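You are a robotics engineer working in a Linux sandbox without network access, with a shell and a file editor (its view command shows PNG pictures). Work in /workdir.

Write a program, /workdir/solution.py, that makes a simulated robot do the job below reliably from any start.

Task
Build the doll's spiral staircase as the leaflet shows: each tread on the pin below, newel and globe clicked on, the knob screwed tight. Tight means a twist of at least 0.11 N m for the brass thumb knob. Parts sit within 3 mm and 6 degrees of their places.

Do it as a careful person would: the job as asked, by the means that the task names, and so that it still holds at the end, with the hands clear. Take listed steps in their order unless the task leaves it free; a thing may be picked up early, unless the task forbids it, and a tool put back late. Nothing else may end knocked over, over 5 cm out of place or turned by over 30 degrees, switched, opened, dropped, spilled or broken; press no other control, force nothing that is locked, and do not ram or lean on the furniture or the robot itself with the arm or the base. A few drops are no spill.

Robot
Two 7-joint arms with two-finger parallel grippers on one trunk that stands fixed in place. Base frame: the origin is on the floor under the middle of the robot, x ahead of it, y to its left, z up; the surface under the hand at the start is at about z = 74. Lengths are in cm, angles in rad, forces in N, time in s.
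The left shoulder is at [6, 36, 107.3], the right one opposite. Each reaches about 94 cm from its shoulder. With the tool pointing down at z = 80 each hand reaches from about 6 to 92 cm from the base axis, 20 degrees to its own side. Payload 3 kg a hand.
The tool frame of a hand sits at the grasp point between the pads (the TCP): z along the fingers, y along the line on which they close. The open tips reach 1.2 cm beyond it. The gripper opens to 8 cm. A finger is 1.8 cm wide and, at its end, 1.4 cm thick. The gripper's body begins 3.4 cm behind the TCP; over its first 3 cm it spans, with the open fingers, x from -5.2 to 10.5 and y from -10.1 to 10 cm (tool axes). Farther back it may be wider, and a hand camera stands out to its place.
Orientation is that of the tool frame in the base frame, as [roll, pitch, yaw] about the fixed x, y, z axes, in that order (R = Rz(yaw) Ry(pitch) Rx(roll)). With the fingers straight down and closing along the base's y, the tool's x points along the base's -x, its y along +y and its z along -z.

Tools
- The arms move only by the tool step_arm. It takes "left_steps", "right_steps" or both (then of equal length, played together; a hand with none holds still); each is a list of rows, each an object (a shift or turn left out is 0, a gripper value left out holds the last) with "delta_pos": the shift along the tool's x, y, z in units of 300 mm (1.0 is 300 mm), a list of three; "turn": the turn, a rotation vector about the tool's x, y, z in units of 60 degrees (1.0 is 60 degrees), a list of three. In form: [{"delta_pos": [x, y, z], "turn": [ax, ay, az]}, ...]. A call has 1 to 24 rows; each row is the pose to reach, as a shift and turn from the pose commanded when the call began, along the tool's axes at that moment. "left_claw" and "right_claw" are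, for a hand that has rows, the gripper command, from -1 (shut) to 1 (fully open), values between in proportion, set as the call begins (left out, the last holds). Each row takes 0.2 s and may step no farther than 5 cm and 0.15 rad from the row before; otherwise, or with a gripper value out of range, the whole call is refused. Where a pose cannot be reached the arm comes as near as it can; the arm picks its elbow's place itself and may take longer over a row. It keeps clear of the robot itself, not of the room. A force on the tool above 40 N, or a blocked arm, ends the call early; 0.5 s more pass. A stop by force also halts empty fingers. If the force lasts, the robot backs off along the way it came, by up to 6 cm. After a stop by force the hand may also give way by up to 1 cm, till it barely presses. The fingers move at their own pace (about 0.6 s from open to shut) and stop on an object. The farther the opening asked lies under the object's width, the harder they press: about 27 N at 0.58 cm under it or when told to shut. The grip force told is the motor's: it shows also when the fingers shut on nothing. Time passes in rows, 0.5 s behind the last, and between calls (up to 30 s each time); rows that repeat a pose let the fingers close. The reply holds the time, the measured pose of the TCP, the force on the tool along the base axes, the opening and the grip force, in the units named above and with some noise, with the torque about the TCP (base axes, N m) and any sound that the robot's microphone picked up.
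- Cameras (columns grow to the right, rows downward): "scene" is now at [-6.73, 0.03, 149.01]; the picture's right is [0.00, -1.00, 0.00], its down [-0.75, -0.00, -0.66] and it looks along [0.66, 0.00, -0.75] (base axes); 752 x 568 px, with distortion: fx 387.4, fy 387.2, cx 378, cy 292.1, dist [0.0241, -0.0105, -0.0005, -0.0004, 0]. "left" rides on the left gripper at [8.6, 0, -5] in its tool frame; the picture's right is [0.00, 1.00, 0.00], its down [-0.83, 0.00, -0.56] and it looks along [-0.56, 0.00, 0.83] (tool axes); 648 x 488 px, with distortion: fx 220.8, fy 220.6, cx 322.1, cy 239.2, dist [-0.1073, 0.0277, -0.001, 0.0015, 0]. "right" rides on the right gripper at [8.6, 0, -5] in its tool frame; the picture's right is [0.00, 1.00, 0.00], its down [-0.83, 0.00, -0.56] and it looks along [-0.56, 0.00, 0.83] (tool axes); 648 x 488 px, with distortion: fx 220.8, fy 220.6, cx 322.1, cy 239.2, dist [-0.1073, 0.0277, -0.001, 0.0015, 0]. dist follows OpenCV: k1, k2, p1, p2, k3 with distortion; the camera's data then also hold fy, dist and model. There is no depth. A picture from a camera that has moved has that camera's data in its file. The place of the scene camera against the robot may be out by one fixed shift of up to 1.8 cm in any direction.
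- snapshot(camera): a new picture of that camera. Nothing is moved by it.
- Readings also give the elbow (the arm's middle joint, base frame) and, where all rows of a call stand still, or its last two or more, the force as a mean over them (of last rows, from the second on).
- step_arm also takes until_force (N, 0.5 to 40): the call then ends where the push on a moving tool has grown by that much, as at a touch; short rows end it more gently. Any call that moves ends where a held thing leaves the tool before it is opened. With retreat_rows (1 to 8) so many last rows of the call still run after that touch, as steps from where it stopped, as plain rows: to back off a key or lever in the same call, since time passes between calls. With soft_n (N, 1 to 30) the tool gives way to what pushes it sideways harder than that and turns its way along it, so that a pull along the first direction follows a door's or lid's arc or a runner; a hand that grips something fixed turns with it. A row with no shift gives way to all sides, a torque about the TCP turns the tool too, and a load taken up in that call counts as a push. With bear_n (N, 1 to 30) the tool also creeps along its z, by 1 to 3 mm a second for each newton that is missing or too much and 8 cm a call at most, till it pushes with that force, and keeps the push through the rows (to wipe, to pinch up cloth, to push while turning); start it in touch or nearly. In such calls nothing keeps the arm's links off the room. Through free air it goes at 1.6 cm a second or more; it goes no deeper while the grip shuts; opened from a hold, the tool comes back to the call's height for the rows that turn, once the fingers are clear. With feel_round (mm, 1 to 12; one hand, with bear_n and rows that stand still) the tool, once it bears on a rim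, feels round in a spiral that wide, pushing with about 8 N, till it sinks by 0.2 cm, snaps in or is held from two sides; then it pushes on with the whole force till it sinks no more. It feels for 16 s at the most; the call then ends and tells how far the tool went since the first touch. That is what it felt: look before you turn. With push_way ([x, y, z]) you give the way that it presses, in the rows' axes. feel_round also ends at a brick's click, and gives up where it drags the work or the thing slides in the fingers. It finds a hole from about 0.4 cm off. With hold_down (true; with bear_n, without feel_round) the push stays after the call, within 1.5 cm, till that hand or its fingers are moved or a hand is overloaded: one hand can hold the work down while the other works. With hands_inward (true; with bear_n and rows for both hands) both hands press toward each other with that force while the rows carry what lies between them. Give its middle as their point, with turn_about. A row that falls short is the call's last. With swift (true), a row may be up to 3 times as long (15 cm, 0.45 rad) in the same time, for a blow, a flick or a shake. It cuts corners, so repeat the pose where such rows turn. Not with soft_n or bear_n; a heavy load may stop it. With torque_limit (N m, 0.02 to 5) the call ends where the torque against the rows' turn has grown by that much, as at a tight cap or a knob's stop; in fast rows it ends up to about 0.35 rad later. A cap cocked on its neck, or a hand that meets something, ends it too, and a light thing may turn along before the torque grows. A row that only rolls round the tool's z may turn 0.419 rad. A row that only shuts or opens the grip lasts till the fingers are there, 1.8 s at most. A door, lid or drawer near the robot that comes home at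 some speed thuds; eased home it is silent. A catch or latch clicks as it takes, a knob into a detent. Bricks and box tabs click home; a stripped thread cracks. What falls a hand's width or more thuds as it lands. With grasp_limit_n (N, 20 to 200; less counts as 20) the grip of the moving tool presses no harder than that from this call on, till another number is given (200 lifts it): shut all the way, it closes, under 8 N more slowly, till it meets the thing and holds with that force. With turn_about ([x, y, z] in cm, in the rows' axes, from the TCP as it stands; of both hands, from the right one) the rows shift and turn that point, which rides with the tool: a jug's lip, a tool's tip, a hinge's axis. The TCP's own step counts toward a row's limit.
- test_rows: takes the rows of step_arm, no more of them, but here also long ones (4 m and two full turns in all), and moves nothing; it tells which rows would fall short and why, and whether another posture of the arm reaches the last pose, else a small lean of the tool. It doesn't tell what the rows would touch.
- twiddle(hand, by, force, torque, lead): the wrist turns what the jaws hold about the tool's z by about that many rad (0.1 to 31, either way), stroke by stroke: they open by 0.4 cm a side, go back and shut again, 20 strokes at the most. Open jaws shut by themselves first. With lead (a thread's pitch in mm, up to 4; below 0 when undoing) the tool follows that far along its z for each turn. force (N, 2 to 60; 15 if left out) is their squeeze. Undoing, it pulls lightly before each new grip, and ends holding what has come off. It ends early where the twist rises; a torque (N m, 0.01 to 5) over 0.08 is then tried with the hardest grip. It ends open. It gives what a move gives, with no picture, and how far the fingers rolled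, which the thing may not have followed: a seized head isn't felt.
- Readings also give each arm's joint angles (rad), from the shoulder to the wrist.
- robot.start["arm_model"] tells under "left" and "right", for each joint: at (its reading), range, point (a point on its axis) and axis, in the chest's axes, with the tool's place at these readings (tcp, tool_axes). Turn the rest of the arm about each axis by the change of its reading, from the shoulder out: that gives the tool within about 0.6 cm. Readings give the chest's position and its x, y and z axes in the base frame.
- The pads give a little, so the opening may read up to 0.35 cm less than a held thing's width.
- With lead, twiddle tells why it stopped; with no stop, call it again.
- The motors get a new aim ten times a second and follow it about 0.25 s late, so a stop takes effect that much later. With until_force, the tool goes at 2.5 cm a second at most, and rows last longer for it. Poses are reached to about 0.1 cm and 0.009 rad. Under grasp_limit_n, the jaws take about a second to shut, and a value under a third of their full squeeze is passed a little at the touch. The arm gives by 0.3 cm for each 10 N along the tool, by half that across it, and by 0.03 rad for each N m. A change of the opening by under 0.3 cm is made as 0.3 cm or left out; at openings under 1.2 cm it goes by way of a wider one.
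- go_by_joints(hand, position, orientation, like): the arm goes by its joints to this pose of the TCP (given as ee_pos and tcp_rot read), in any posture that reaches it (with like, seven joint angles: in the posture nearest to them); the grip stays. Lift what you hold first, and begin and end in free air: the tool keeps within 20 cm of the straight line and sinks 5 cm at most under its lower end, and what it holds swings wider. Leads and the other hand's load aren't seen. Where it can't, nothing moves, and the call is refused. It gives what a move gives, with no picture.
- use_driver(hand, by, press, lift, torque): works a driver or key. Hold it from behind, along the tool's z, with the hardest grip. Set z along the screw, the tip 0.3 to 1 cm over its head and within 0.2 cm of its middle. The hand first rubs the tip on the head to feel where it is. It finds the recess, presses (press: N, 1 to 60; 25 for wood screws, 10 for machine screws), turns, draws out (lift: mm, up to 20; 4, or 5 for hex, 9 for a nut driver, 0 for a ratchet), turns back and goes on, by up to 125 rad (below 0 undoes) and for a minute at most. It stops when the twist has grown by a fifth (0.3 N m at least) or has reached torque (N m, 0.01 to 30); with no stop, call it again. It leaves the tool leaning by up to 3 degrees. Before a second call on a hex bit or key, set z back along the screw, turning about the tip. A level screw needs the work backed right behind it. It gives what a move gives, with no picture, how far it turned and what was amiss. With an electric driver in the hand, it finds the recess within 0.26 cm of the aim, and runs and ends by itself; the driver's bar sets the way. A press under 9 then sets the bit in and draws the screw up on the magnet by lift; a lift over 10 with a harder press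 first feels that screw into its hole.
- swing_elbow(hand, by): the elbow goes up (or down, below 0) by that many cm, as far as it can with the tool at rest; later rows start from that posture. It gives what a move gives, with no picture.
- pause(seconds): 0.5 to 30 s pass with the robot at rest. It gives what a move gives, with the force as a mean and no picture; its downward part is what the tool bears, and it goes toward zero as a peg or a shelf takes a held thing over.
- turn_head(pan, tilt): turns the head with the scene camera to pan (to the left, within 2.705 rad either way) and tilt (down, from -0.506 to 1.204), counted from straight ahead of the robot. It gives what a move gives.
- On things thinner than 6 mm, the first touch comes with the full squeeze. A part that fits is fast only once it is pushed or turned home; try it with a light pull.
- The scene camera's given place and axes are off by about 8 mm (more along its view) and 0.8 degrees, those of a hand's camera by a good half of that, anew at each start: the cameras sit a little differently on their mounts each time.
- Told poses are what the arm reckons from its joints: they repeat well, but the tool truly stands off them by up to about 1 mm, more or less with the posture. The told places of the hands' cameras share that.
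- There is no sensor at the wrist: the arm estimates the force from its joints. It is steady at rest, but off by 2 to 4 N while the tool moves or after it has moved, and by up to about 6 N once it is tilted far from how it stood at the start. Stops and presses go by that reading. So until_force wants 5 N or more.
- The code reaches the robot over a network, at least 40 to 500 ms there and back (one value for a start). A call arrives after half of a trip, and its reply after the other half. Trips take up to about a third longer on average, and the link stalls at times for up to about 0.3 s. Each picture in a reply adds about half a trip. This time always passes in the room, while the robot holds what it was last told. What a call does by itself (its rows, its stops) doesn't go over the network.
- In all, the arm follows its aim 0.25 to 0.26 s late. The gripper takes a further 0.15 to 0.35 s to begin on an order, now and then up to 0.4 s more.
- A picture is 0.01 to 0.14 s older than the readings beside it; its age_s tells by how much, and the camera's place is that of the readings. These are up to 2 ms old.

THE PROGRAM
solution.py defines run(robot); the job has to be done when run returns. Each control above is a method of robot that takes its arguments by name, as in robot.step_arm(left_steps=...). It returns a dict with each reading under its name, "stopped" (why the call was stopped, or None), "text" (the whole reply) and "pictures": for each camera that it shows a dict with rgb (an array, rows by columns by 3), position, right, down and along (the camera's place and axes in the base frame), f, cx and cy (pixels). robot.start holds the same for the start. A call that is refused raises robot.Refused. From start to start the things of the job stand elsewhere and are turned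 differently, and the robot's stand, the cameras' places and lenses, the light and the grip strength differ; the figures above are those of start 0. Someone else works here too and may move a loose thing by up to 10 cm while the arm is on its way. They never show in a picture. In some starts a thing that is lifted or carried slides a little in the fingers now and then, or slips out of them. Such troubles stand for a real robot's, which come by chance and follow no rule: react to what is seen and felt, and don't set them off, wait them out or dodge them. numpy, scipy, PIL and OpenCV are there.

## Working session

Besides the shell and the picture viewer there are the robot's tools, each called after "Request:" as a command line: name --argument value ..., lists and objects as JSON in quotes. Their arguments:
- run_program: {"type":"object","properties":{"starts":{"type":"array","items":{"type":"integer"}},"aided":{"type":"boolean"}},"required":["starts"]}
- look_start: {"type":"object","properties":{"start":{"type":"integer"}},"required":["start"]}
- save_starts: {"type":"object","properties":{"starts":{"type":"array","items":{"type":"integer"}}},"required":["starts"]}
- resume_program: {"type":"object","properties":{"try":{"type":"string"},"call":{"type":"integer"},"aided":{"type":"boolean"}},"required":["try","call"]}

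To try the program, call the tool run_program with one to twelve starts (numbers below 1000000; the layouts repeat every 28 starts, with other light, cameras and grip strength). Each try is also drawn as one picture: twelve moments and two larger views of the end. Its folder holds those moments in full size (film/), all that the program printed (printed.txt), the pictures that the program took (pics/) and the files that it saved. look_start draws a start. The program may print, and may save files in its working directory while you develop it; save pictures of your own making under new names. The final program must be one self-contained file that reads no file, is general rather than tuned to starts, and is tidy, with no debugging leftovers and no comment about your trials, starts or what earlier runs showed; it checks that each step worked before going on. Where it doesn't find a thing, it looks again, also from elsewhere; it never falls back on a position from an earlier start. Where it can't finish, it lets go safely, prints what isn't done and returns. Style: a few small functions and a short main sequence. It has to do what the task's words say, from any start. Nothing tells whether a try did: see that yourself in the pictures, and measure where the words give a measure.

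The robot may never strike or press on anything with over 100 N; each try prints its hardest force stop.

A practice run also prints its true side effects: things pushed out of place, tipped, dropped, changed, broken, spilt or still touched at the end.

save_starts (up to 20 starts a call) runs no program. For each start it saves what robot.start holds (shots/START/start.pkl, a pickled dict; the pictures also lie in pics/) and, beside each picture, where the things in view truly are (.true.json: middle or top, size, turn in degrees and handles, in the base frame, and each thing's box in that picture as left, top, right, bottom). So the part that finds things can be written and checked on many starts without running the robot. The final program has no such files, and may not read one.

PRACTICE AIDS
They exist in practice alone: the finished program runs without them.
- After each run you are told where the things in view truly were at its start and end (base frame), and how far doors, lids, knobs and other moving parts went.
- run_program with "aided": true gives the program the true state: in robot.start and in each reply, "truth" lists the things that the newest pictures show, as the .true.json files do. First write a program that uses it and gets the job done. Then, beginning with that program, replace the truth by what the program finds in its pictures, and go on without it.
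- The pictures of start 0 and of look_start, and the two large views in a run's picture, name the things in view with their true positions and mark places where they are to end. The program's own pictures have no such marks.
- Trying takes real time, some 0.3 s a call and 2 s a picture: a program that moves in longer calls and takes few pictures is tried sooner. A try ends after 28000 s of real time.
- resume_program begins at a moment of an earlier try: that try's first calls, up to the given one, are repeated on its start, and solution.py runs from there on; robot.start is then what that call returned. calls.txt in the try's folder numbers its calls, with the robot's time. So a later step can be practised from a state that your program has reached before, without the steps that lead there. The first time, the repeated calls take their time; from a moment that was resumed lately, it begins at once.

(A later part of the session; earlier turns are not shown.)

View /tmp/a.png

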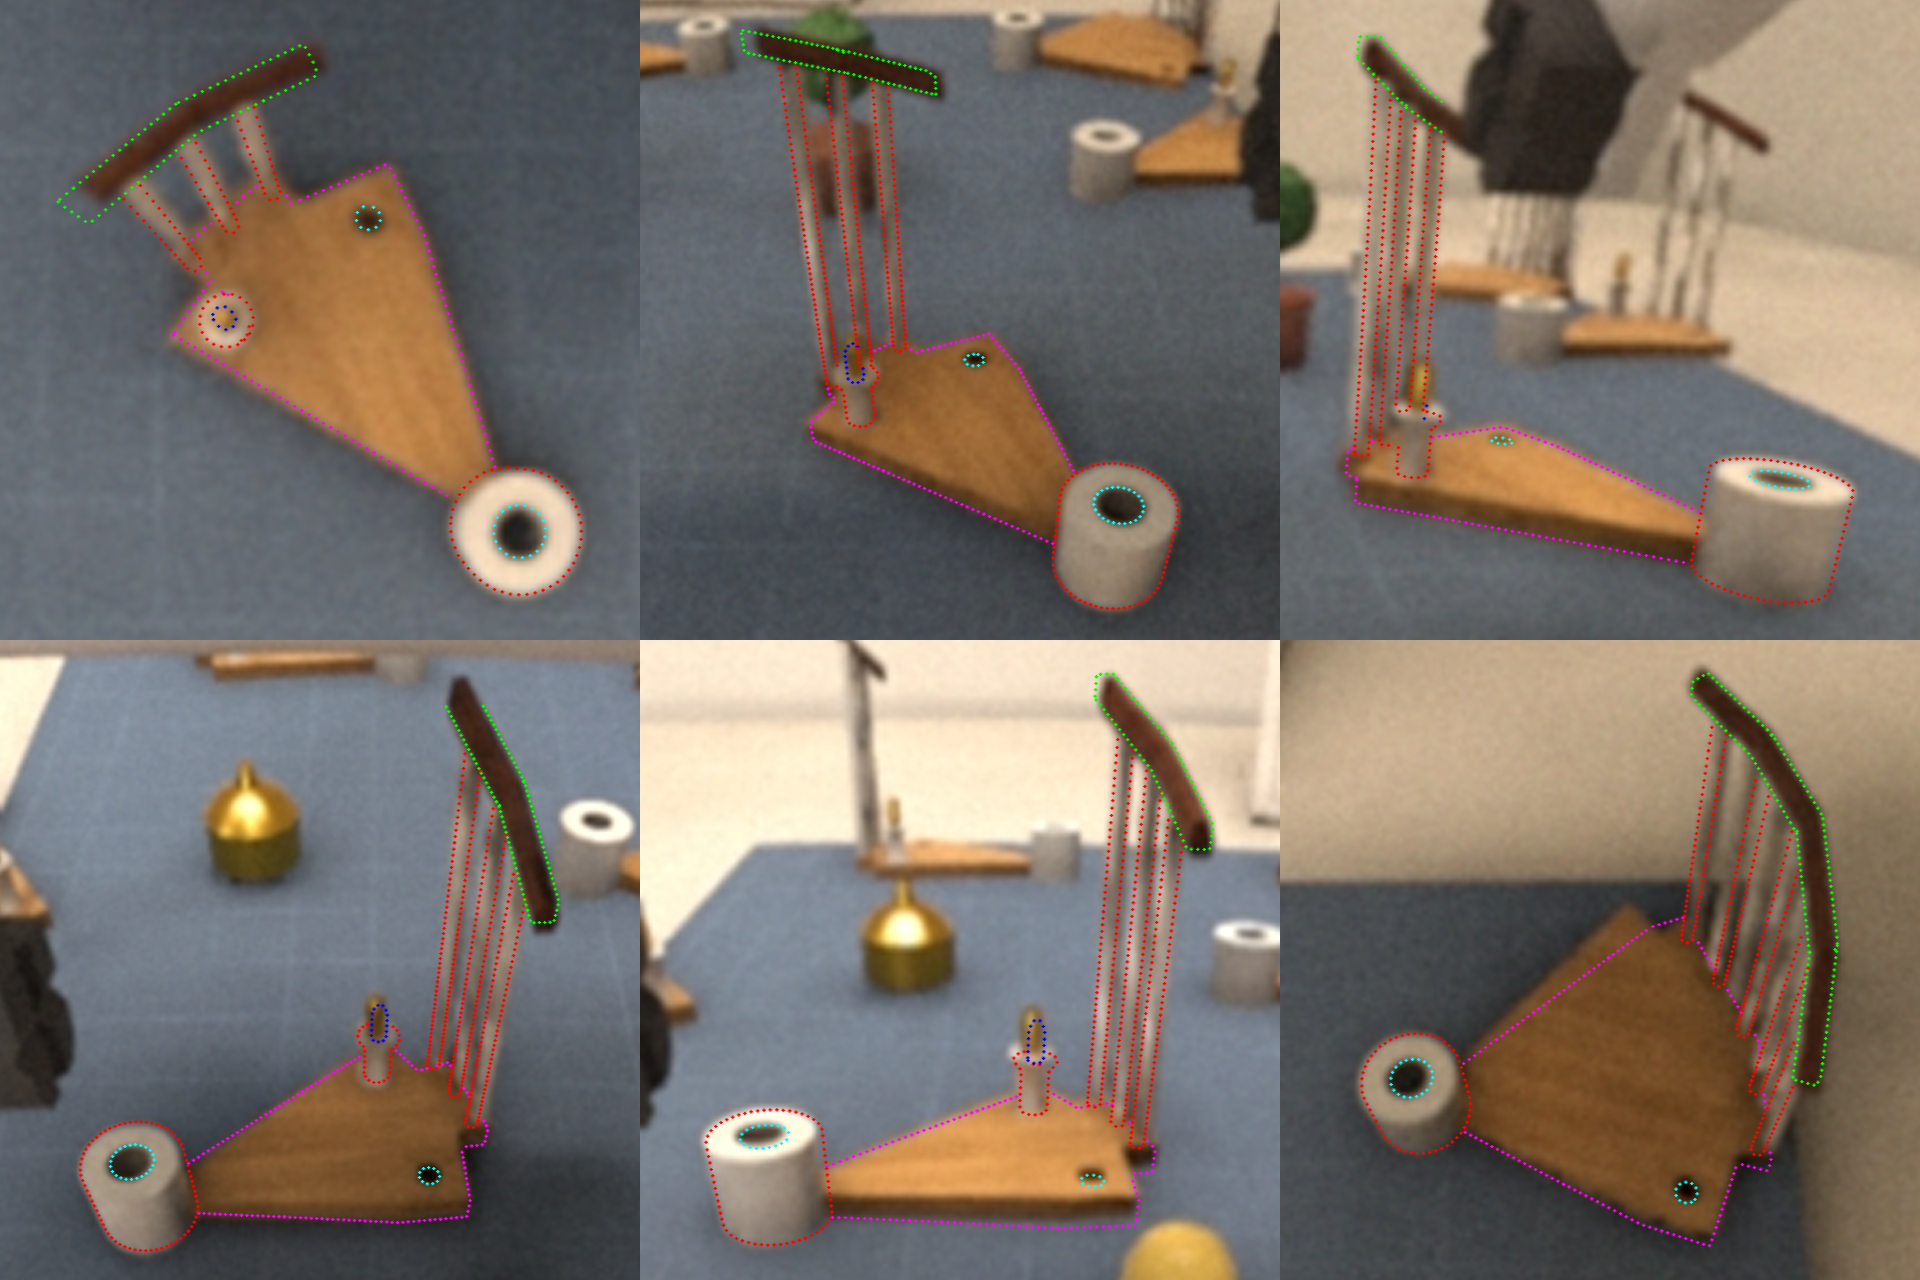

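```bash
cd /workdir && ls -la . src dev && cat src/p1_geometry.py src/p2_view.py src/p3_floor.py
```

```text
.:
total 52
drwxr-xr-x  8 agent agent  4096 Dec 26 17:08 .
drwxr-xr-x 22 root  root   4096 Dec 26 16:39 ..
drwxr-xr-x  2 agent agent  4096 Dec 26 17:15 dev
drwxr-xr-x  2 agent agent  4096 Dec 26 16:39 pics
drwxr-xr-x 16 agent agent  4096 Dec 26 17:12 runs
drwxr-xr-x 30 agent agent  4096 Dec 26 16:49 shots
-rw-r--r--  1 agent agent 17256 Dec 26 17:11 solution.py
drwxr-xr-x  2 agent agent  4096 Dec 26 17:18 src
drwxr-xr-x  3 agent agent  4096 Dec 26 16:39 start0

dev:
total 56
drwxr-xr-x 2 agent agent 4096 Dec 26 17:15 .
drwxr-xr-x 8 agent agent 4096 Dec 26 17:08 ..
-rw-r--r-- 1 agent agent 2775 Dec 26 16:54 base.py
-rw-r--r-- 1 agent agent  348 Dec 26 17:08 build.py
-rw-r--r-- 1 agent agent  993 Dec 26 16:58 cal0.py
-rw-r--r-- 1 agent agent 2037 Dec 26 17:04 cal1.py
-rw-r--r-- 1 agent agent  272 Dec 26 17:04 cal_start0.npy
-rw-r--r-- 1 agent agent  626 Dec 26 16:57 crop.py
-rw-r--r-- 1 agent agent 2747 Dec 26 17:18 data.py
-rw-r--r-- 1 agent agent 1076 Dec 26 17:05 meas.py
-rw-r--r-- 1 agent agent  611 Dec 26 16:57 mont.py
-rw-r--r-- 1 agent agent  236 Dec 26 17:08 sol.py
-rw-r--r-- 1 agent agent  510 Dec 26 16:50 t1.py
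-rw-r--r-- 1 agent agent 1587 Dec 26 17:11 x_survey.py

src:
total 44
drwxr-xr-x 2 agent agent 4096 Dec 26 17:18 .
drwxr-xr-x 8 agent agent 4096 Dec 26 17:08 ..
-rw-r--r-- 1 agent agent 2257 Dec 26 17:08 p1_geometry.py
-rw-r--r-- 1 agent agent 2847 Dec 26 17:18 p2_view.py
-rw-r--r-- 1 agent agent 4379 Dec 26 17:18 p3_floor.py
-rw-r--r-- 1 agent agent 3921 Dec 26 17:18 p4_models.py
-rw-r--r-- 1 agent agent 6704 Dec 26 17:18 p5_fit.py
-rw-r--r-- 1 agent agent 6818 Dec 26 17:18 p6_arm.py
"""Builds the doll's spiral staircase in the order of its leaflet.

Lengths are in cm. A pose is a 4 x 4 matrix in the robot's base frame. The
chequered floor calibrates the hand cameras; every part is then found by fitting
a model of its outline to pictures, on the table, in the hand and in its place.
"""
import itertools

import cv2
import numpy as np
from scipy.optimize import least_squares
from scipy.spatial.transform import Rotation

UP = np.array([0.0, 0.0, 1.0])
HANDS = ("left", "right")


class Trouble(Exception):
    """A step did not work out."""


# ---------------------------------------------------------------- geometry

def unit(v):
    v = np.asarray(v, float)
    return v / np.maximum(np.linalg.norm(v, axis=-1, keepdims=True), 1e-12)


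def pose(at=(0, 0, 0), axes=np.eye(3)):
    matrix = np.eye(4)
    matrix[:3, :3], matrix[:3, 3] = axes, at
    return matrix


def turn(vector):
    return Rotation.from_rotvec(vector).as_matrix()


def turn_vector(axes):
    return Rotation.from_matrix(axes).as_rotvec()


def about(axis, degrees):
    """The pose that turns about the x, y or z axis."""
    return pose(axes=turn(np.radians(degrees) * np.eye(3)["xyz".index(axis)]))


def shift(x=0.0, y=0.0, z=0.0):
    return pose((x, y, z))


def inverse(matrix):
    return pose(-matrix[:3, :3].T @ matrix[:3, 3], matrix[:3, :3].T)


def carry(matrix, points):
    return np.asarray(points, float) @ matrix[:3, :3].T + matrix[:3, 3]


def polar(radius, degrees, z=0.0):
    angle = np.radians(degrees)
    return np.stack(np.broadcast_arrays(radius * np.cos(angle), radius * np.sin(angle), z), -1)


def heading(matrix):
    return np.degrees(np.arctan2(matrix[1, 0], matrix[0, 0]))


def lean(matrix):
    return np.degrees(np.arccos(np.clip(matrix[2, 2], -1, 1)))


def wrap(degrees):
    return (degrees + 180) % 360 - 180


def apart(a, b):
    """Distance and angle (degrees) between two poses."""
    angle = np.linalg.norm(turn_vector(a[:3, :3].T @ b[:3, :3]))
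    return np.linalg.norm(a[:3, 3] - b[:3, 3]), np.degrees(angle)


def tool(at, facing, tilt=0.0):
    """A tool pointing down, its camera toward `facing` and raised by `tilt` degrees."""
    return pose(at) @ about("z", facing) @ about("y", -tilt) @ about("x", 180)


# ---------------------------------------------------------------- pictures

class View:
    """A picture, its camera and the pose of the hand that took it."""

    def __init__(self, picture, hand=None, tool_pose=None, opening=8.0):
        self.rgb = np.asarray(picture["rgb"], np.float32)
        self.hand, self.tool, self.opening = hand, tool_pose, opening
        self.focus = np.array([picture["f"], picture.get("fy", picture["f"])])
        self.centre = np.array([picture["cx"], picture["cy"]])
        self.dist = np.array(picture.get("dist", np.zeros(5)), float)
        u, _, vt = np.linalg.svd(np.c_[picture["right"], picture["down"], picture["along"]])
        self.told = self.camera = pose(picture["position"], u @ vt)

    def correct(self, mount):
        """Applies the error of the camera's mount: a shift and a turn."""
        self.camera = self.told @ pose(mount[:3], turn(mount[3:]))
        return self

    def balance(self, cast):
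        """Takes the camera's colour cast out of a lightly smoothed copy."""
        self.smooth = cv2.GaussianBlur(self.rgb / np.float32(cast), (0, 0), 0.6)
        return self

    @property
    def eye(self):
        return self.camera[:3, 3]

    def project(self, points):
        local = (np.asarray(points, float) - self.eye) @ self.camera[:3, :3]
        depth = np.maximum(local[..., 2], 0.3)
        x, y = np.clip(local[..., 0] / depth, -3, 3), np.clip(local[..., 1] / depth, -3, 3)
        k1, k2, p1, p2, k3 = self.dist
        r = x * x + y * y
        gain = 1 + r * (k1 + r * (k2 + r * k3))
        bent = (x * gain + 2 * p1 * x * y + p2 * (r + 2 * x * x),
                y * gain + 2 * p2 * x * y + p1 * (r + 2 * y * y))
        return np.stack(bent, -1) * self.focus + self.centre

    def rays(self, pixels):
        flat = ((np.asarray(pixels, float) - self.centre) / self.focus).reshape(-1, 1, 2)
        xy = cv2.undistortPointsIter(flat, np.eye(3), self.dist, None, None, (3, 30, 1e-9))
        return unit(np.c_[xy[:, 0], np.ones(len(xy))] @ self.camera[:3, :3].T)

    def on_level(self, pixels, z):
        rays = self.rays(pixels)
        return self.eye + rays * (z - self.eye[2]) / np.minimum(rays[:, 2:], -1e-3)

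    def inside(self, pixels, margin=0):
        size = np.array(self.rgb.shape[1::-1]) - 1
        return np.all((pixels >= margin) & (pixels <= size - margin), -1)


def sample(image, pixels):
    """Values of an image at a 2-d array of places; 0 outside it."""
    return cv2.remap(image, pixels.astype(np.float32), None, cv2.INTER_LINEAR)


def plan_view(view, image, frame, half, step):
    """An image laid flat on the x-y plane of a frame; rows run along its x."""
    x, y = np.meshgrid(*(np.arange(-h, h + step / 2, step) for h in half), indexing="ij")
    return sample(image, view.project(carry(frame, np.stack([x, y, 0 * x], -1))))


# ---------------------------------------------------------------- the chequered floor

SQUARE = np.array([2.3, 2.475])
FLOOR_HEIGHT = 2.5


def chequer(points):
    """+1 on a light square, -1 on a dark one, 0 beside the floor."""
    cells = np.floor(points / SQUARE)
    return np.where(np.all((cells >= -4) & (cells < 4), -1), 1 - 2 * (cells.sum(-1) % 2), 0)


def spot_floor(view, table_z):
    """How well the chequers show in a picture (0 to 1), and their rough pose."""
    step, half, reach = 0.4, np.array([48.0, 56.0]), 13.2
    middle = shift(65, 0, table_z + FLOOR_HEIGHT)
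    light = np.log(plan_view(view, view.rgb.mean(2), middle, half, step) + 20)
    light = np.tanh(4 * (light - cv2.GaussianBlur(light, (0, 0), 2.5 / step)))
    line = np.arange(-reach, reach + step / 2, step)
    grid = np.stack(np.meshgrid(line, line, indexing="ij"), -1)
    best = (0.0, None)
    for yaw in range(-90, 90, 3):
        pattern = chequer(grid @ about("z", yaw)[:2, :2]).astype(np.float32)
        match = cv2.matchTemplate(light, pattern, cv2.TM_CCORR) / np.abs(pattern).sum()
        if match.max() > best[0]:
            at = np.array(np.unravel_index(match.argmax(), match.shape)) * step + reach - half
            best = (match.max(), middle @ shift(*at) @ about("z", yaw))
    return best


def chequer_corners(view, floor):
    """The corners seen near their expected places: on the floor, and in the picture."""
    step, half, size, slack = 0.05, 10.0, 12, 18
    flat = plan_view(view, view.rgb.mean(2), floor, (half, half), step)
    signs = np.sign(np.arange(-size, size + 1, dtype=np.float32))
    corners, seen = [], []
    for cell in itertools.product(range(-3, 4), repeat=2):
        row, col = np.rint((cell * SQUARE + half) / step).astype(int)
        span = size + slack
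        patch = flat[row - span:row + span + 1, col - span:col + span + 1]
        match = cv2.matchTemplate(patch, np.outer(signs, signs), cv2.TM_CCOEFF_NORMED)
        _, top, _, at = cv2.minMaxLoc(match * (-1) ** (sum(cell) % 2))
        if top > 0.82:
            guess = np.float32([[[col + at[0] - slack, row + at[1] - slack]]])
            exact = cv2.cornerSubPix(flat, guess, (8, 8), (-1, -1), (3, 30, 0.01))[0, 0]
            corners.append([*(cell * SQUARE), 0])
            seen.append([*(exact[::-1] * step - half), 0])
    return np.reshape(corners, (-1, 3)), view.project(carry(floor, np.reshape(seen, (-1, 3))))


def calibrate(views, table_z):
    """The pose of the floor's middle and each hand camera's mounting error."""
    spotted = [(view, *spot_floor(view, table_z)) for view in views]
    rough = max(spotted, key=lambda entry: entry[1])[2]
    guesses = {view: floor if heading(inverse(rough) @ floor) ** 2 < 90 ** 2 else floor @ about("z", 180)
               for view, score, floor in spotted if score > 0.3 and apart(floor, rough)[0] < 2.2}

    def unpack(x):
        return rough @ pose(x[:3]) @ about("z", x[3]), dict(zip(HANDS, x[4:].reshape(2, 6)))

    def misfit(x):
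        floor, mounts = unpack(x)
        errors = [(view.correct(mounts[view.hand]).project(carry(floor, corners)) - pixels).ravel()
                  for view, corners, pixels in seen]
        return np.concatenate(errors + [x[4:] / np.tile([0.5] * 3 + [0.01] * 3, 2)])

    x = np.zeros(16)
    for _ in range(2):
        seen = [(view, *chequer_corners(view, floor)) for view, floor in guesses.items()]
        seen = [entry for entry in seen if len(entry[1]) >= 12]
        if any(sum(entry[0].hand == hand for entry in seen) < 3 for hand in HANDS):
            raise Trouble("the chequered floor does not show well enough")
        x = least_squares(misfit, x, loss="soft_l1", f_scale=0.5, x_scale="jac").x
        floor, mounts = unpack(x)
        guesses = {view.correct(mounts[view.hand]): floor for view in views}
    if np.median(np.abs(misfit(x))) > 0.8:
        raise Trouble("the pictures of the chequered floor disagree")
    return floor, mounts


def colour_cast(views, floor):
    """The tint of the floor's dark squares, as a camera sees them."""
    middles = (np.array(list(np.ndindex(8, 8))) - 3.5) * SQUARE
    dark = carry(floor, np.c_[middles, np.zeros(64)][chequer(middles) < 0])
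    seen = np.concatenate([sample(view.rgb, view.project(dark)[None])[0][in_sight(view, dark)] for view in views])
    return np.median((seen + 1) / (seen[:, 1:2] + 1), 0)
```

```bash
cd /workdir && cat src/p4_models.py src/p5_fit.py src/p6_arm.py
```

```text
# ---------------------------------------------------------------- the parts

# Mean and spread of log(red / green) and log(blue / green) under white light.
COLOURS = {"wood": ((0.28, -0.53), (0.09, 0.14)), "white": ((0.02, -0.09), (0.08, 0.10)),
           "mahogany": ((0.45, -0.22), (0.18, 0.22)), "clay": ((0.47, -0.36), (0.13, 0.16)),
           "leaf": ((-0.32, -0.50), (0.14, 0.22)), "brass": ((0.27, -1.15), (0.14, 0.40)),
           "yellow": ((0.17, -0.80), (0.09, 0.20)), "shade": ((0.10, -0.20), (0.35, 0.50))}

RISE, STEP_TURN, HOLE_RADIUS, RAIL_RADIUS = 1.5, 30.0, 5.55, 6.72


def lathe(profile, colour, at=(0, 0, 0)):
    """A convex turned piece from its (radius, height) profile."""
    rings = [polar(radius, np.arange(0, 360, 12 if radius > 0.3 else 36), z) for radius, z in profile]
    return np.concatenate(rings) + at, colour


def ball(radius, z, colour, lowest=-80):
    angles = np.radians(np.linspace(lowest, 85, 11))
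    return lathe(zip(radius * np.cos(angles), z + radius * np.sin(angles)), colour)


def board(corners, colour="wood"):
    return np.array([(x, y, z) for x, y in corners for z in (0.0, 0.5)]), colour


def rail_height(degrees):
    return 5.83 + RISE * degrees / STEP_TURN


def railing(balusters, joints, height):
    """Balusters and the straight lengths of a handrail, by their angles about the hub."""
    pieces = [lathe([(0.13, 0.5), (0.13, height(a) - 0.15)], "white", polar(RAIL_RADIUS, a)) for a in balusters]
    for ends in zip(joints, joints[1:]):
        pieces.append((np.array([polar(RAIL_RADIUS + r, a, height(a) + z) for a in ends
                                 for r in (-0.17, 0.17) for z in (-0.16, 0.16)]), "mahogany"))
    return pieces


def hub_and_hole():
    return [lathe([(0.21, 0.5)], "shade", (HOLE_RADIUS, 0, 0)),
            lathe([(0.95, 0), (0.95, RISE)], "white"), lathe([(0.40, RISE)], "shade")]


class Model:
    """A part as convex pieces, the lower first, with the origin in the middle of its foot."""

    def __init__(self, name, pieces):
        self.name, self.pieces = name, pieces
        self.points = np.concatenate([corners for corners, _ in pieces])
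        self.middle = (self.points.min(0) + self.points.max(0)) / 2
        self.round = np.linalg.norm(self.middle[:2]) < 0.1


BOSS = polar(HOLE_RADIUS, STEP_TURN)
TREAD = Model("tread", [
    board([(0.9, -0.15), (4.9, -0.72), (6.26, -0.68), (6.3, 1.0), (5.65, 2.85), (5.1, 3.72), (0.72, 0.6)]),
    board([(6.0, 1.05), (6.92, 1.12), (6.38, 3.0), (5.4, 2.7)]),
    *hub_and_hole(),
    lathe([(0.27, 0.5), (0.27, 1.3)], "white", BOSS), lathe([(0.27, 1.3), (0.42, RISE)], "white", BOSS),
    lathe([(0.15, RISE), (0.15, 2.1), (0.06, 2.25)], "brass", BOSS),
    *railing((11.0, 18.5, 26.0), (2.5, 17.0, 31.5), rail_height)])
LANDING = Model("landing", [
    board([(0.9, -0.15), (4.9, -0.72), (6.26, -0.68), (6.3, 1.0), (5.65, 2.85), (3.0, 5.5), (0.4, 0.85)]),
    board([(6.0, 1.05), (6.92, 1.12), (6.0, 3.6), (3.6, 6.0), (3.0, 5.5)]),
    *hub_and_hole(),
    *railing((11.0, 22, 33, 44, 55), (2.5, 17.0, 31.5, 46, 60), lambda a: min(rail_height(a), 7.4))])
NEWEL = Model("newel", [
    lathe([(0.6, 0), (0.7, 0.3), (0.7, 1.2), (0.55, 1.65)], "white"),
    lathe([(0.48, 1.65), (0.56, 3.0), (0.56, 4.6), (0.42, 5.6)], "white"),
    lathe([(0.42, 5.6), (0.62, 5.9), (0.62, 6.3)], "white"),
    lathe([(0.22, 6.3), (0.22, 6.8), (0.1, 7.0)], "brass")])
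GLOBE = Model("globe", [ball(0.8, 0.7, "yellow", -61)])
TOPIARY = Model("topiary", [
    lathe([(1.03, 0), (1.1, 1.7)], "clay"), lathe([(1.2, 1.7), (1.2, 2.05)], "clay"), ball(1.1, 4.0, "leaf")])
COLLAR = Model("collar", [
    lathe([(0.85, 0), (0.88, 0.25), (0.68, 0.7), (0.66, 1.0)], "mahogany"),
    lathe([(0.66, 1.0), (0.68, 1.3), (0.88, 1.75), (0.85, 2.0)], "mahogany")])
KNOB = Model("knob", [
    lathe([(1.25, 0), (1.25, 1.3), (0.9, 1.7), (0.25, 2.1)], "brass"), lathe([(0.2, 2.1), (0.15, 2.6)], "brass")])


# ---------------------------------------------------------------- fitting a model to pictures

def likeness(rgb, colour):
    """How much white-balanced pixels look like a colour, from 0 to 1."""
    mean, spread = COLOURS[colour]
    logs = np.log(rgb + 3)
    red, blue = logs[..., 0] - logs[..., 1], logs[..., 2] - logs[..., 1]
    return np.exp(-0.5 * (((red - mean[0]) / spread[0]) ** 2 + ((blue - mean[1]) / spread[1]) ** 2))


def finger_boxes(opening):
    """Middle and half size, in the tool's frame, of each finger's tip and root."""
    return [box for side in (-1, 1) for box in (((0, side * (opening / 2 + 0.7), 0.1), (0.95, 0.7, 1.1)),
                                                ((0, side * (opening / 2 + 1.8), -2.3), (1.05, 1.2, 1.3)))]


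def in_sight(view, points):
    """Which points lie in the picture and are not hidden by the hand that took it."""
    seen = view.inside(view.project(points), 4)
    to_tool = inverse(view.tool)
    eye = carry(to_tool, view.eye)
    slope = 1 / (carry(to_tool, points) - eye + 1e-9)
    for middle, half in finger_boxes(view.opening) + [((0, 0, -13.4), (2.0, 30, 10))]:
        faces = [(np.array(middle) + sign * (np.array(half) + 0.12) - eye) * slope for sign in (-1, 1)]
        enters, leaves = np.minimum(*faces).max(-1), np.maximum(*faces).min(-1)
        seen &= (enters > leaves) | (enters > 1) | (leaves < 0)
    return seen


def outline(view, model, at):
    """Points on the model's visible colour edges, their outward directions and their colours."""
    zoom, spacing = 3, 1.5
    pixels = [view.project(carry(at, corners)) for corners, _ in model.pieces]
    low = np.concatenate(pixels).min(0) - 3
    size = np.minimum(np.concatenate(pixels).max(0) + 3 - low, 500)
    canvas = np.zeros(np.ceil(size[::-1] * zoom).astype(int), np.uint8)
    points, normals, inks = [], [], []
    order = range(len(pixels)) if carry(inverse(at), view.eye)[2] > 0 else reversed(range(len(pixels)))
    for index in order:
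        (corners, colour), flat = model.pieces[index], pixels[index]
        ink = list(COLOURS).index(colour) + 1
        hull = cv2.convexHull(np.float32(flat), returnPoints=False)[:, 0]
        cv2.fillConvexPoly(canvas, np.int32((flat[hull] - low) * zoom * 8), ink, shift=3)
        following = np.roll(hull, -1)
        sides = flat[following] - flat[hull]
        ends = np.cumsum(np.linalg.norm(sides, axis=1))
        along = np.arange(0.5, min(ends[-1], 1500), spacing)
        side = np.searchsorted(ends, along)
        back = ((ends[side] - along) / np.linalg.norm(sides[side], axis=1))[:, None]
        points.append(corners[following[side]] * (1 - back) + corners[hull[side]] * back)
        normals.append(unit(sides[side] @ [[0, -1], [1, 0]]))
        inks.append(np.full(len(side), ink))
    points, normals, inks = (np.concatenate(a) for a in (points, normals, inks))
    spots = view.project(carry(at, points))

    def ink_at(offset):
        cols, rows = np.rint((spots + offset * normals - low) * zoom).astype(int).T
        return canvas[np.clip(rows, 0, len(canvas) - 1), np.clip(cols, 0, canvas.shape[1] - 1)]

    keep = (ink_at(-0.7) == inks) & (ink_at(0.7) != inks) & (ink_at(1.6) != inks)
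    keep &= in_sight(view, carry(at, points))
    return points[keep], normals[keep], inks[keep] - 1


def edges(view, spots, normals, colours, reach):
    """How far out from each spot the edge of its colour lies, in pixels, and how clear it is."""
    offsets = np.arange(-reach - 2, reach + 2.1, 0.5)
    strips = sample(view.smooth, spots[:, None] + offsets[:, None] * normals[:, None])
    tones = strips @ np.float32([[0.25, 0.7, 0.4], [0.25, 0, -0.8], [0.25, -0.7, 0.4]])
    change = np.gradient(tones, 0.5, axis=1)
    slope = np.linalg.norm(change, axis=2) / (0.5 * tones[..., 0] + 25)
    fits, polarity = np.zeros(slope.shape), np.ones(slope.shape)
    for index in np.unique(colours):
        name, rows = list(COLOURS)[index], colours == index
        fits[rows] = likeness(strips[rows], name)
        if name in ("shade", "mahogany"):
            polarity[rows] = np.where(change[rows, :, 0] > 0, 1, 0.0 if name == "shade" else 0.5)
    middle = slope[:, 4:-4]
    within = np.maximum(fits[:, 2:-6], fits[:, 1:-7])
    score = (middle >= slope[:, 3:-5]) * (middle > slope[:, 5:-3]) * np.tanh(middle / 0.15) * polarity[:, 4:-4]
    score = score * (0.1 + 0.9 * within) * (1 - 0.6 * fits[:, 7:-1] * (colours != list(COLOURS).index("shade"))[:, None])
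    best = (score * np.exp(-0.5 * (offsets[4:-4] / reach) ** 2)).argmax(1)
    rows = np.arange(len(spots))
    before, peak, after = (slope[rows, best + 4 + k] for k in (-1, 0, 1))
    fine = np.clip(0.25 * (after - before) / np.maximum(2 * peak - before - after, 1e-6), -0.25, 0.25)
    return offsets[best + 4] + fine, score[rows, best]


def nudged(at, model, change):
    """A pose shifted and turned about the model's middle."""
    middle = carry(at, model.middle)
    axes = turn(change[3:]) @ at[:3, :3]
    return pose(middle + change[:3] - axes @ model.middle, axes)


def fit(views, model, guess, slack=(1.0, 0.3), reaches=(5, 4, 3, 2, 2)):
    """The pose near a guess at which a model's outline suits the views, and how well (0 to 1).

    `slack` is how far the guess may be off, in cm and rad: one value each, or three.
    """
    stiffness = np.diag(np.concatenate([np.broadcast_to(s, 3) for s in slack]) ** -2.0)
    at, quality = guess, 0.0
    for reach in reaches:
        effects, gaps, weights = [], [], []
        for view in views:
            points, normals, colours = outline(view, model, at)
            if len(points) < 8:
                continue
            spots = view.project(carry(at, points))
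            gap, weight = edges(view, spots, normals, colours, reach)
            moved = [view.project(carry(nudged(at, model, 1e-3 * way), points)) for way in np.eye(6)]
            effects.append(np.sum((moved - spots) * normals, 2).T * 1e3)
            gaps.append(gap)
            weights.append(weight)
        if not gaps:
            return guess, 0.0
        effect, gap, weight = (np.concatenate(a) for a in (effects, gaps, weights))
        drift = np.r_[carry(at, model.middle) - carry(guess, model.middle), turn_vector(at[:3, :3] @ guess[:3, :3].T)]
        change = np.zeros(6)
        for tolerance in np.geomspace(0.7 * reach, 0.3 * reach, 5):
            trust = weight / (1 + ((gap - effect @ change) / tolerance) ** 2) ** 2 / reach
            change = np.linalg.solve(effect.T * trust @ effect + stiffness, effect.T * trust @ gap - stiffness @ drift)
        at = nudged(at, model, change)
        quality = np.mean(weight / (1 + (gap - effect @ change) ** 4))
    return at, quality


# ---------------------------------------------------------------- arms

DOWN = about("x", 180)[:3, :3]
EASY_POSTURE = np.array([0.0, 0.2, 0.0, 1.9, 0.0, 1.0, 0.0])


def swing_and_twist(axes):
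    """Splits a tool's attitude into a lean from straight down and a turn about the vertical."""
    hinge = np.cross(-UP, axes[:, 2])
    swing = unit(hinge) * np.arctan2(np.linalg.norm(hinge), -axes[2, 2])
    return swing, heading(turn(-swing) @ axes)


def eased(length):
    """Shares of a move that is `length` full-speed rows long, with a soft start and stop."""
    count = int(np.ceil(1.6 * length)) + 1
    return (1 - np.cos(np.linspace(0, np.pi, count + 1)[1:])) / 2


def line(start, goal, shares):
    spin = turn_vector(start[:3, :3].T @ goal[:3, :3])
    return [pose(start[:3, 3] + s * (goal[:3, 3] - start[:3, 3]), start[:3, :3] @ turn(s * spin))
            for s in shares]


def rows_from(start, path):
    steps = [inverse(start) @ goal for goal in path]
    return [{"delta_pos": (step[:3, 3] / 30).tolist(),
             "turn": (turn_vector(step[:3, :3]) / (np.pi / 3)).tolist()} for step in steps]


class Arm:
    """One arm: its readings, its kinematics, its moves and its camera."""

    def __init__(self, robot, hand):
        self.robot, self.hand = robot, hand
        self.mount, self.cast = np.zeros(6), np.ones(3)
        self.side = 1 if hand == "left" else -1
        model = robot.start["arm_model"][hand]
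        chest = pose(robot.start["chest position"], np.transpose(robot.start["chest axes"]))
        self.rest, self.limits = np.array(model["at"]), np.array(model["range"])
        self.pivots = carry(chest, model["point"])
        self.hinges = unit(np.array(model["axis"]) @ chest[:3, :3].T)
        self.rest_tool = chest @ pose(model["tcp"], np.transpose(model["tool_axes"]))
        self.read(robot.start)

    def read(self, reply):
        angles = reply[self.hand + "_tcp_rot"]
        self.pose = pose(reply[self.hand + "_ee_pos"], Rotation.from_euler("xyz", angles).as_matrix())
        self.joints = np.array(reply[self.hand + "_joint angles"])
        self.force = np.array(reply[self.hand + "_force"])
        self.opening = reply[self.hand + "_grip_width"]
        return reply

    def forward(self, joints):
        """Tool poses, and the places and axes of the joints, for rows of joint angles."""
        frame = np.tile(np.eye(4), (len(joints), 1, 1))
        pivots, hinges = [], []
        for pivot, hinge, angle in zip(self.pivots, self.hinges, (joints - self.rest).T):
            pivots.append(frame[:, :3, :3] @ pivot + frame[:, :3, 3])
            hinges.append(frame[:, :3, :3] @ hinge)
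            step = np.tile(np.eye(4), (len(joints), 1, 1))
            step[:, :3, :3] = turn(angle[:, None] * hinge)
            step[:, :3, 3] = pivot - step[:, :3, :3] @ pivot
            frame = frame @ step
        return frame @ self.rest_tool, np.stack(pivots, 1), np.stack(hinges, 1)

    def postures(self, goals):
        """Elbow-up joint angles for tool poses, the joints' places, and the reach to spare in cm."""
        goals = np.reshape(goals, (-1, 4, 4))
        joints = np.tile(EASY_POSTURE, (len(goals), 1))
        towards = goals[:, :3, 3] - 20 * goals[:, :3, 2] - self.pivots[0]
        joints[:, 0] = joints[:, 2] = np.arctan2(towards[:, 1], towards[:, 0]) * self.hinges[0, 2] / 2
        for _ in range(25):
            tools, pivots, hinges = self.forward(joints)
            error = np.c_[goals[:, :3, 3] - tools[:, :3, 3], 30 * np.cross(tools[:, :3, 2], goals[:, :3, 2])]
            pointing = hinges - (hinges @ tools[:, :3, 2:3]) * tools[:, None, :3, 2]
            effect = np.concatenate([np.cross(hinges, tools[:, None, :3, 3] - pivots), 30 * pointing], 2)
            effect = effect[:, :6]
            push = np.linalg.solve(effect.transpose(0, 2, 1) @ effect + 4 * np.eye(6), error[..., None])
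            step = (effect @ push)[..., 0]
            joints[:, :6] += step / np.maximum(1, 2 * np.abs(step).max(1, keepdims=True))
            joints = np.clip(joints, *self.limits.T)
            joints[:, 3] = np.maximum(joints[:, 3], 0.5)
        tools, pivots, hinges = self.forward(joints)
        roll = np.arctan2(np.sum(np.cross(tools[:, :3, 0], goals[:, :3, 0]) * hinges[:, 6], 1),
                          np.sum(tools[:, :3, 0] * goals[:, :3, 0], 1))
        middle = self.limits[6].mean()
        joints[:, 6] = middle + np.radians(wrap(np.degrees(roll - middle)))
        stretch = np.linalg.norm(self.pivots[3] - self.pivots[0]) + np.linalg.norm(self.pivots[4] - self.pivots[3])
        spare = stretch - np.linalg.norm(pivots[:, 4] - pivots[:, 0], axis=1) - np.linalg.norm(error, axis=1)
        to_limit = np.minimum(joints - self.limits[:, 0], self.limits[:, 1] - joints).min(1)
        return joints, pivots, np.minimum.reduce([spare, 15 * (to_limit - 0.1), 15 * (joints[:, 5] - 0.2)])

    def sweep(self, start, goal, count=None):
        """A straight path on which the wrist rolls the way that its joint allows."""
        (swing, twist), (end_swing, end_twist) = swing_and_twist(start[:3, :3]), swing_and_twist(goal[:3, :3])
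        joints = self.postures([start, goal])[0]
        roll = self.side * np.degrees(np.diff(joints[:, 6] - joints[:, 0])[0])
        roll += wrap(end_twist - twist - roll)
        angle = abs(np.radians(roll)) + np.linalg.norm(end_swing - swing)
        shares = np.linspace(0, 1, count + 1)[1:] if count else eased(max(apart(start, goal)[0] / 4.8, angle / 0.145))
        return [pose(start[:3, 3] + s * (goal[:3, 3] - start[:3, 3]),
                     turn(swing + s * (end_swing - swing)) @ about("z", twist + s * roll)[:3, :3] @ DOWN)
                for s in shares]

    def follow(self, path, opening=None, **options):
        """Runs through a path; the last reply tells if it was stopped."""
        if opening is not None:
            options[self.hand + "_claw"] = float(np.clip(opening / 4 - 1, -1, 1))
        start = self.pose
        for first in range(0, len(path), 24):
            chunk = path[first:first + 24]
            reply = self.read(self.robot.step_arm(**{self.hand + "_steps": rows_from(start, chunk)}, **options))
            if reply["stopped"] or apart(self.pose, chunk[-1])[0] > 1.0:
                break
            start = chunk[-1]
        return reply

    def glide(self, goal, pace=4.5, **options):
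        """Moves straight, by at most `pace` cm a row."""
        distance, angle = apart(self.pose, goal)
        return self.follow(line(self.pose, goal, eased(max(distance / pace, angle / 8))) + [goal], **options)

    def view(self):
        reply = self.robot.snapshot(camera=self.hand)
        view = View(reply["pictures"][self.hand], self.hand, self.pose, self.opening)
        return view.correct(self.mount).balance(self.cast)
```

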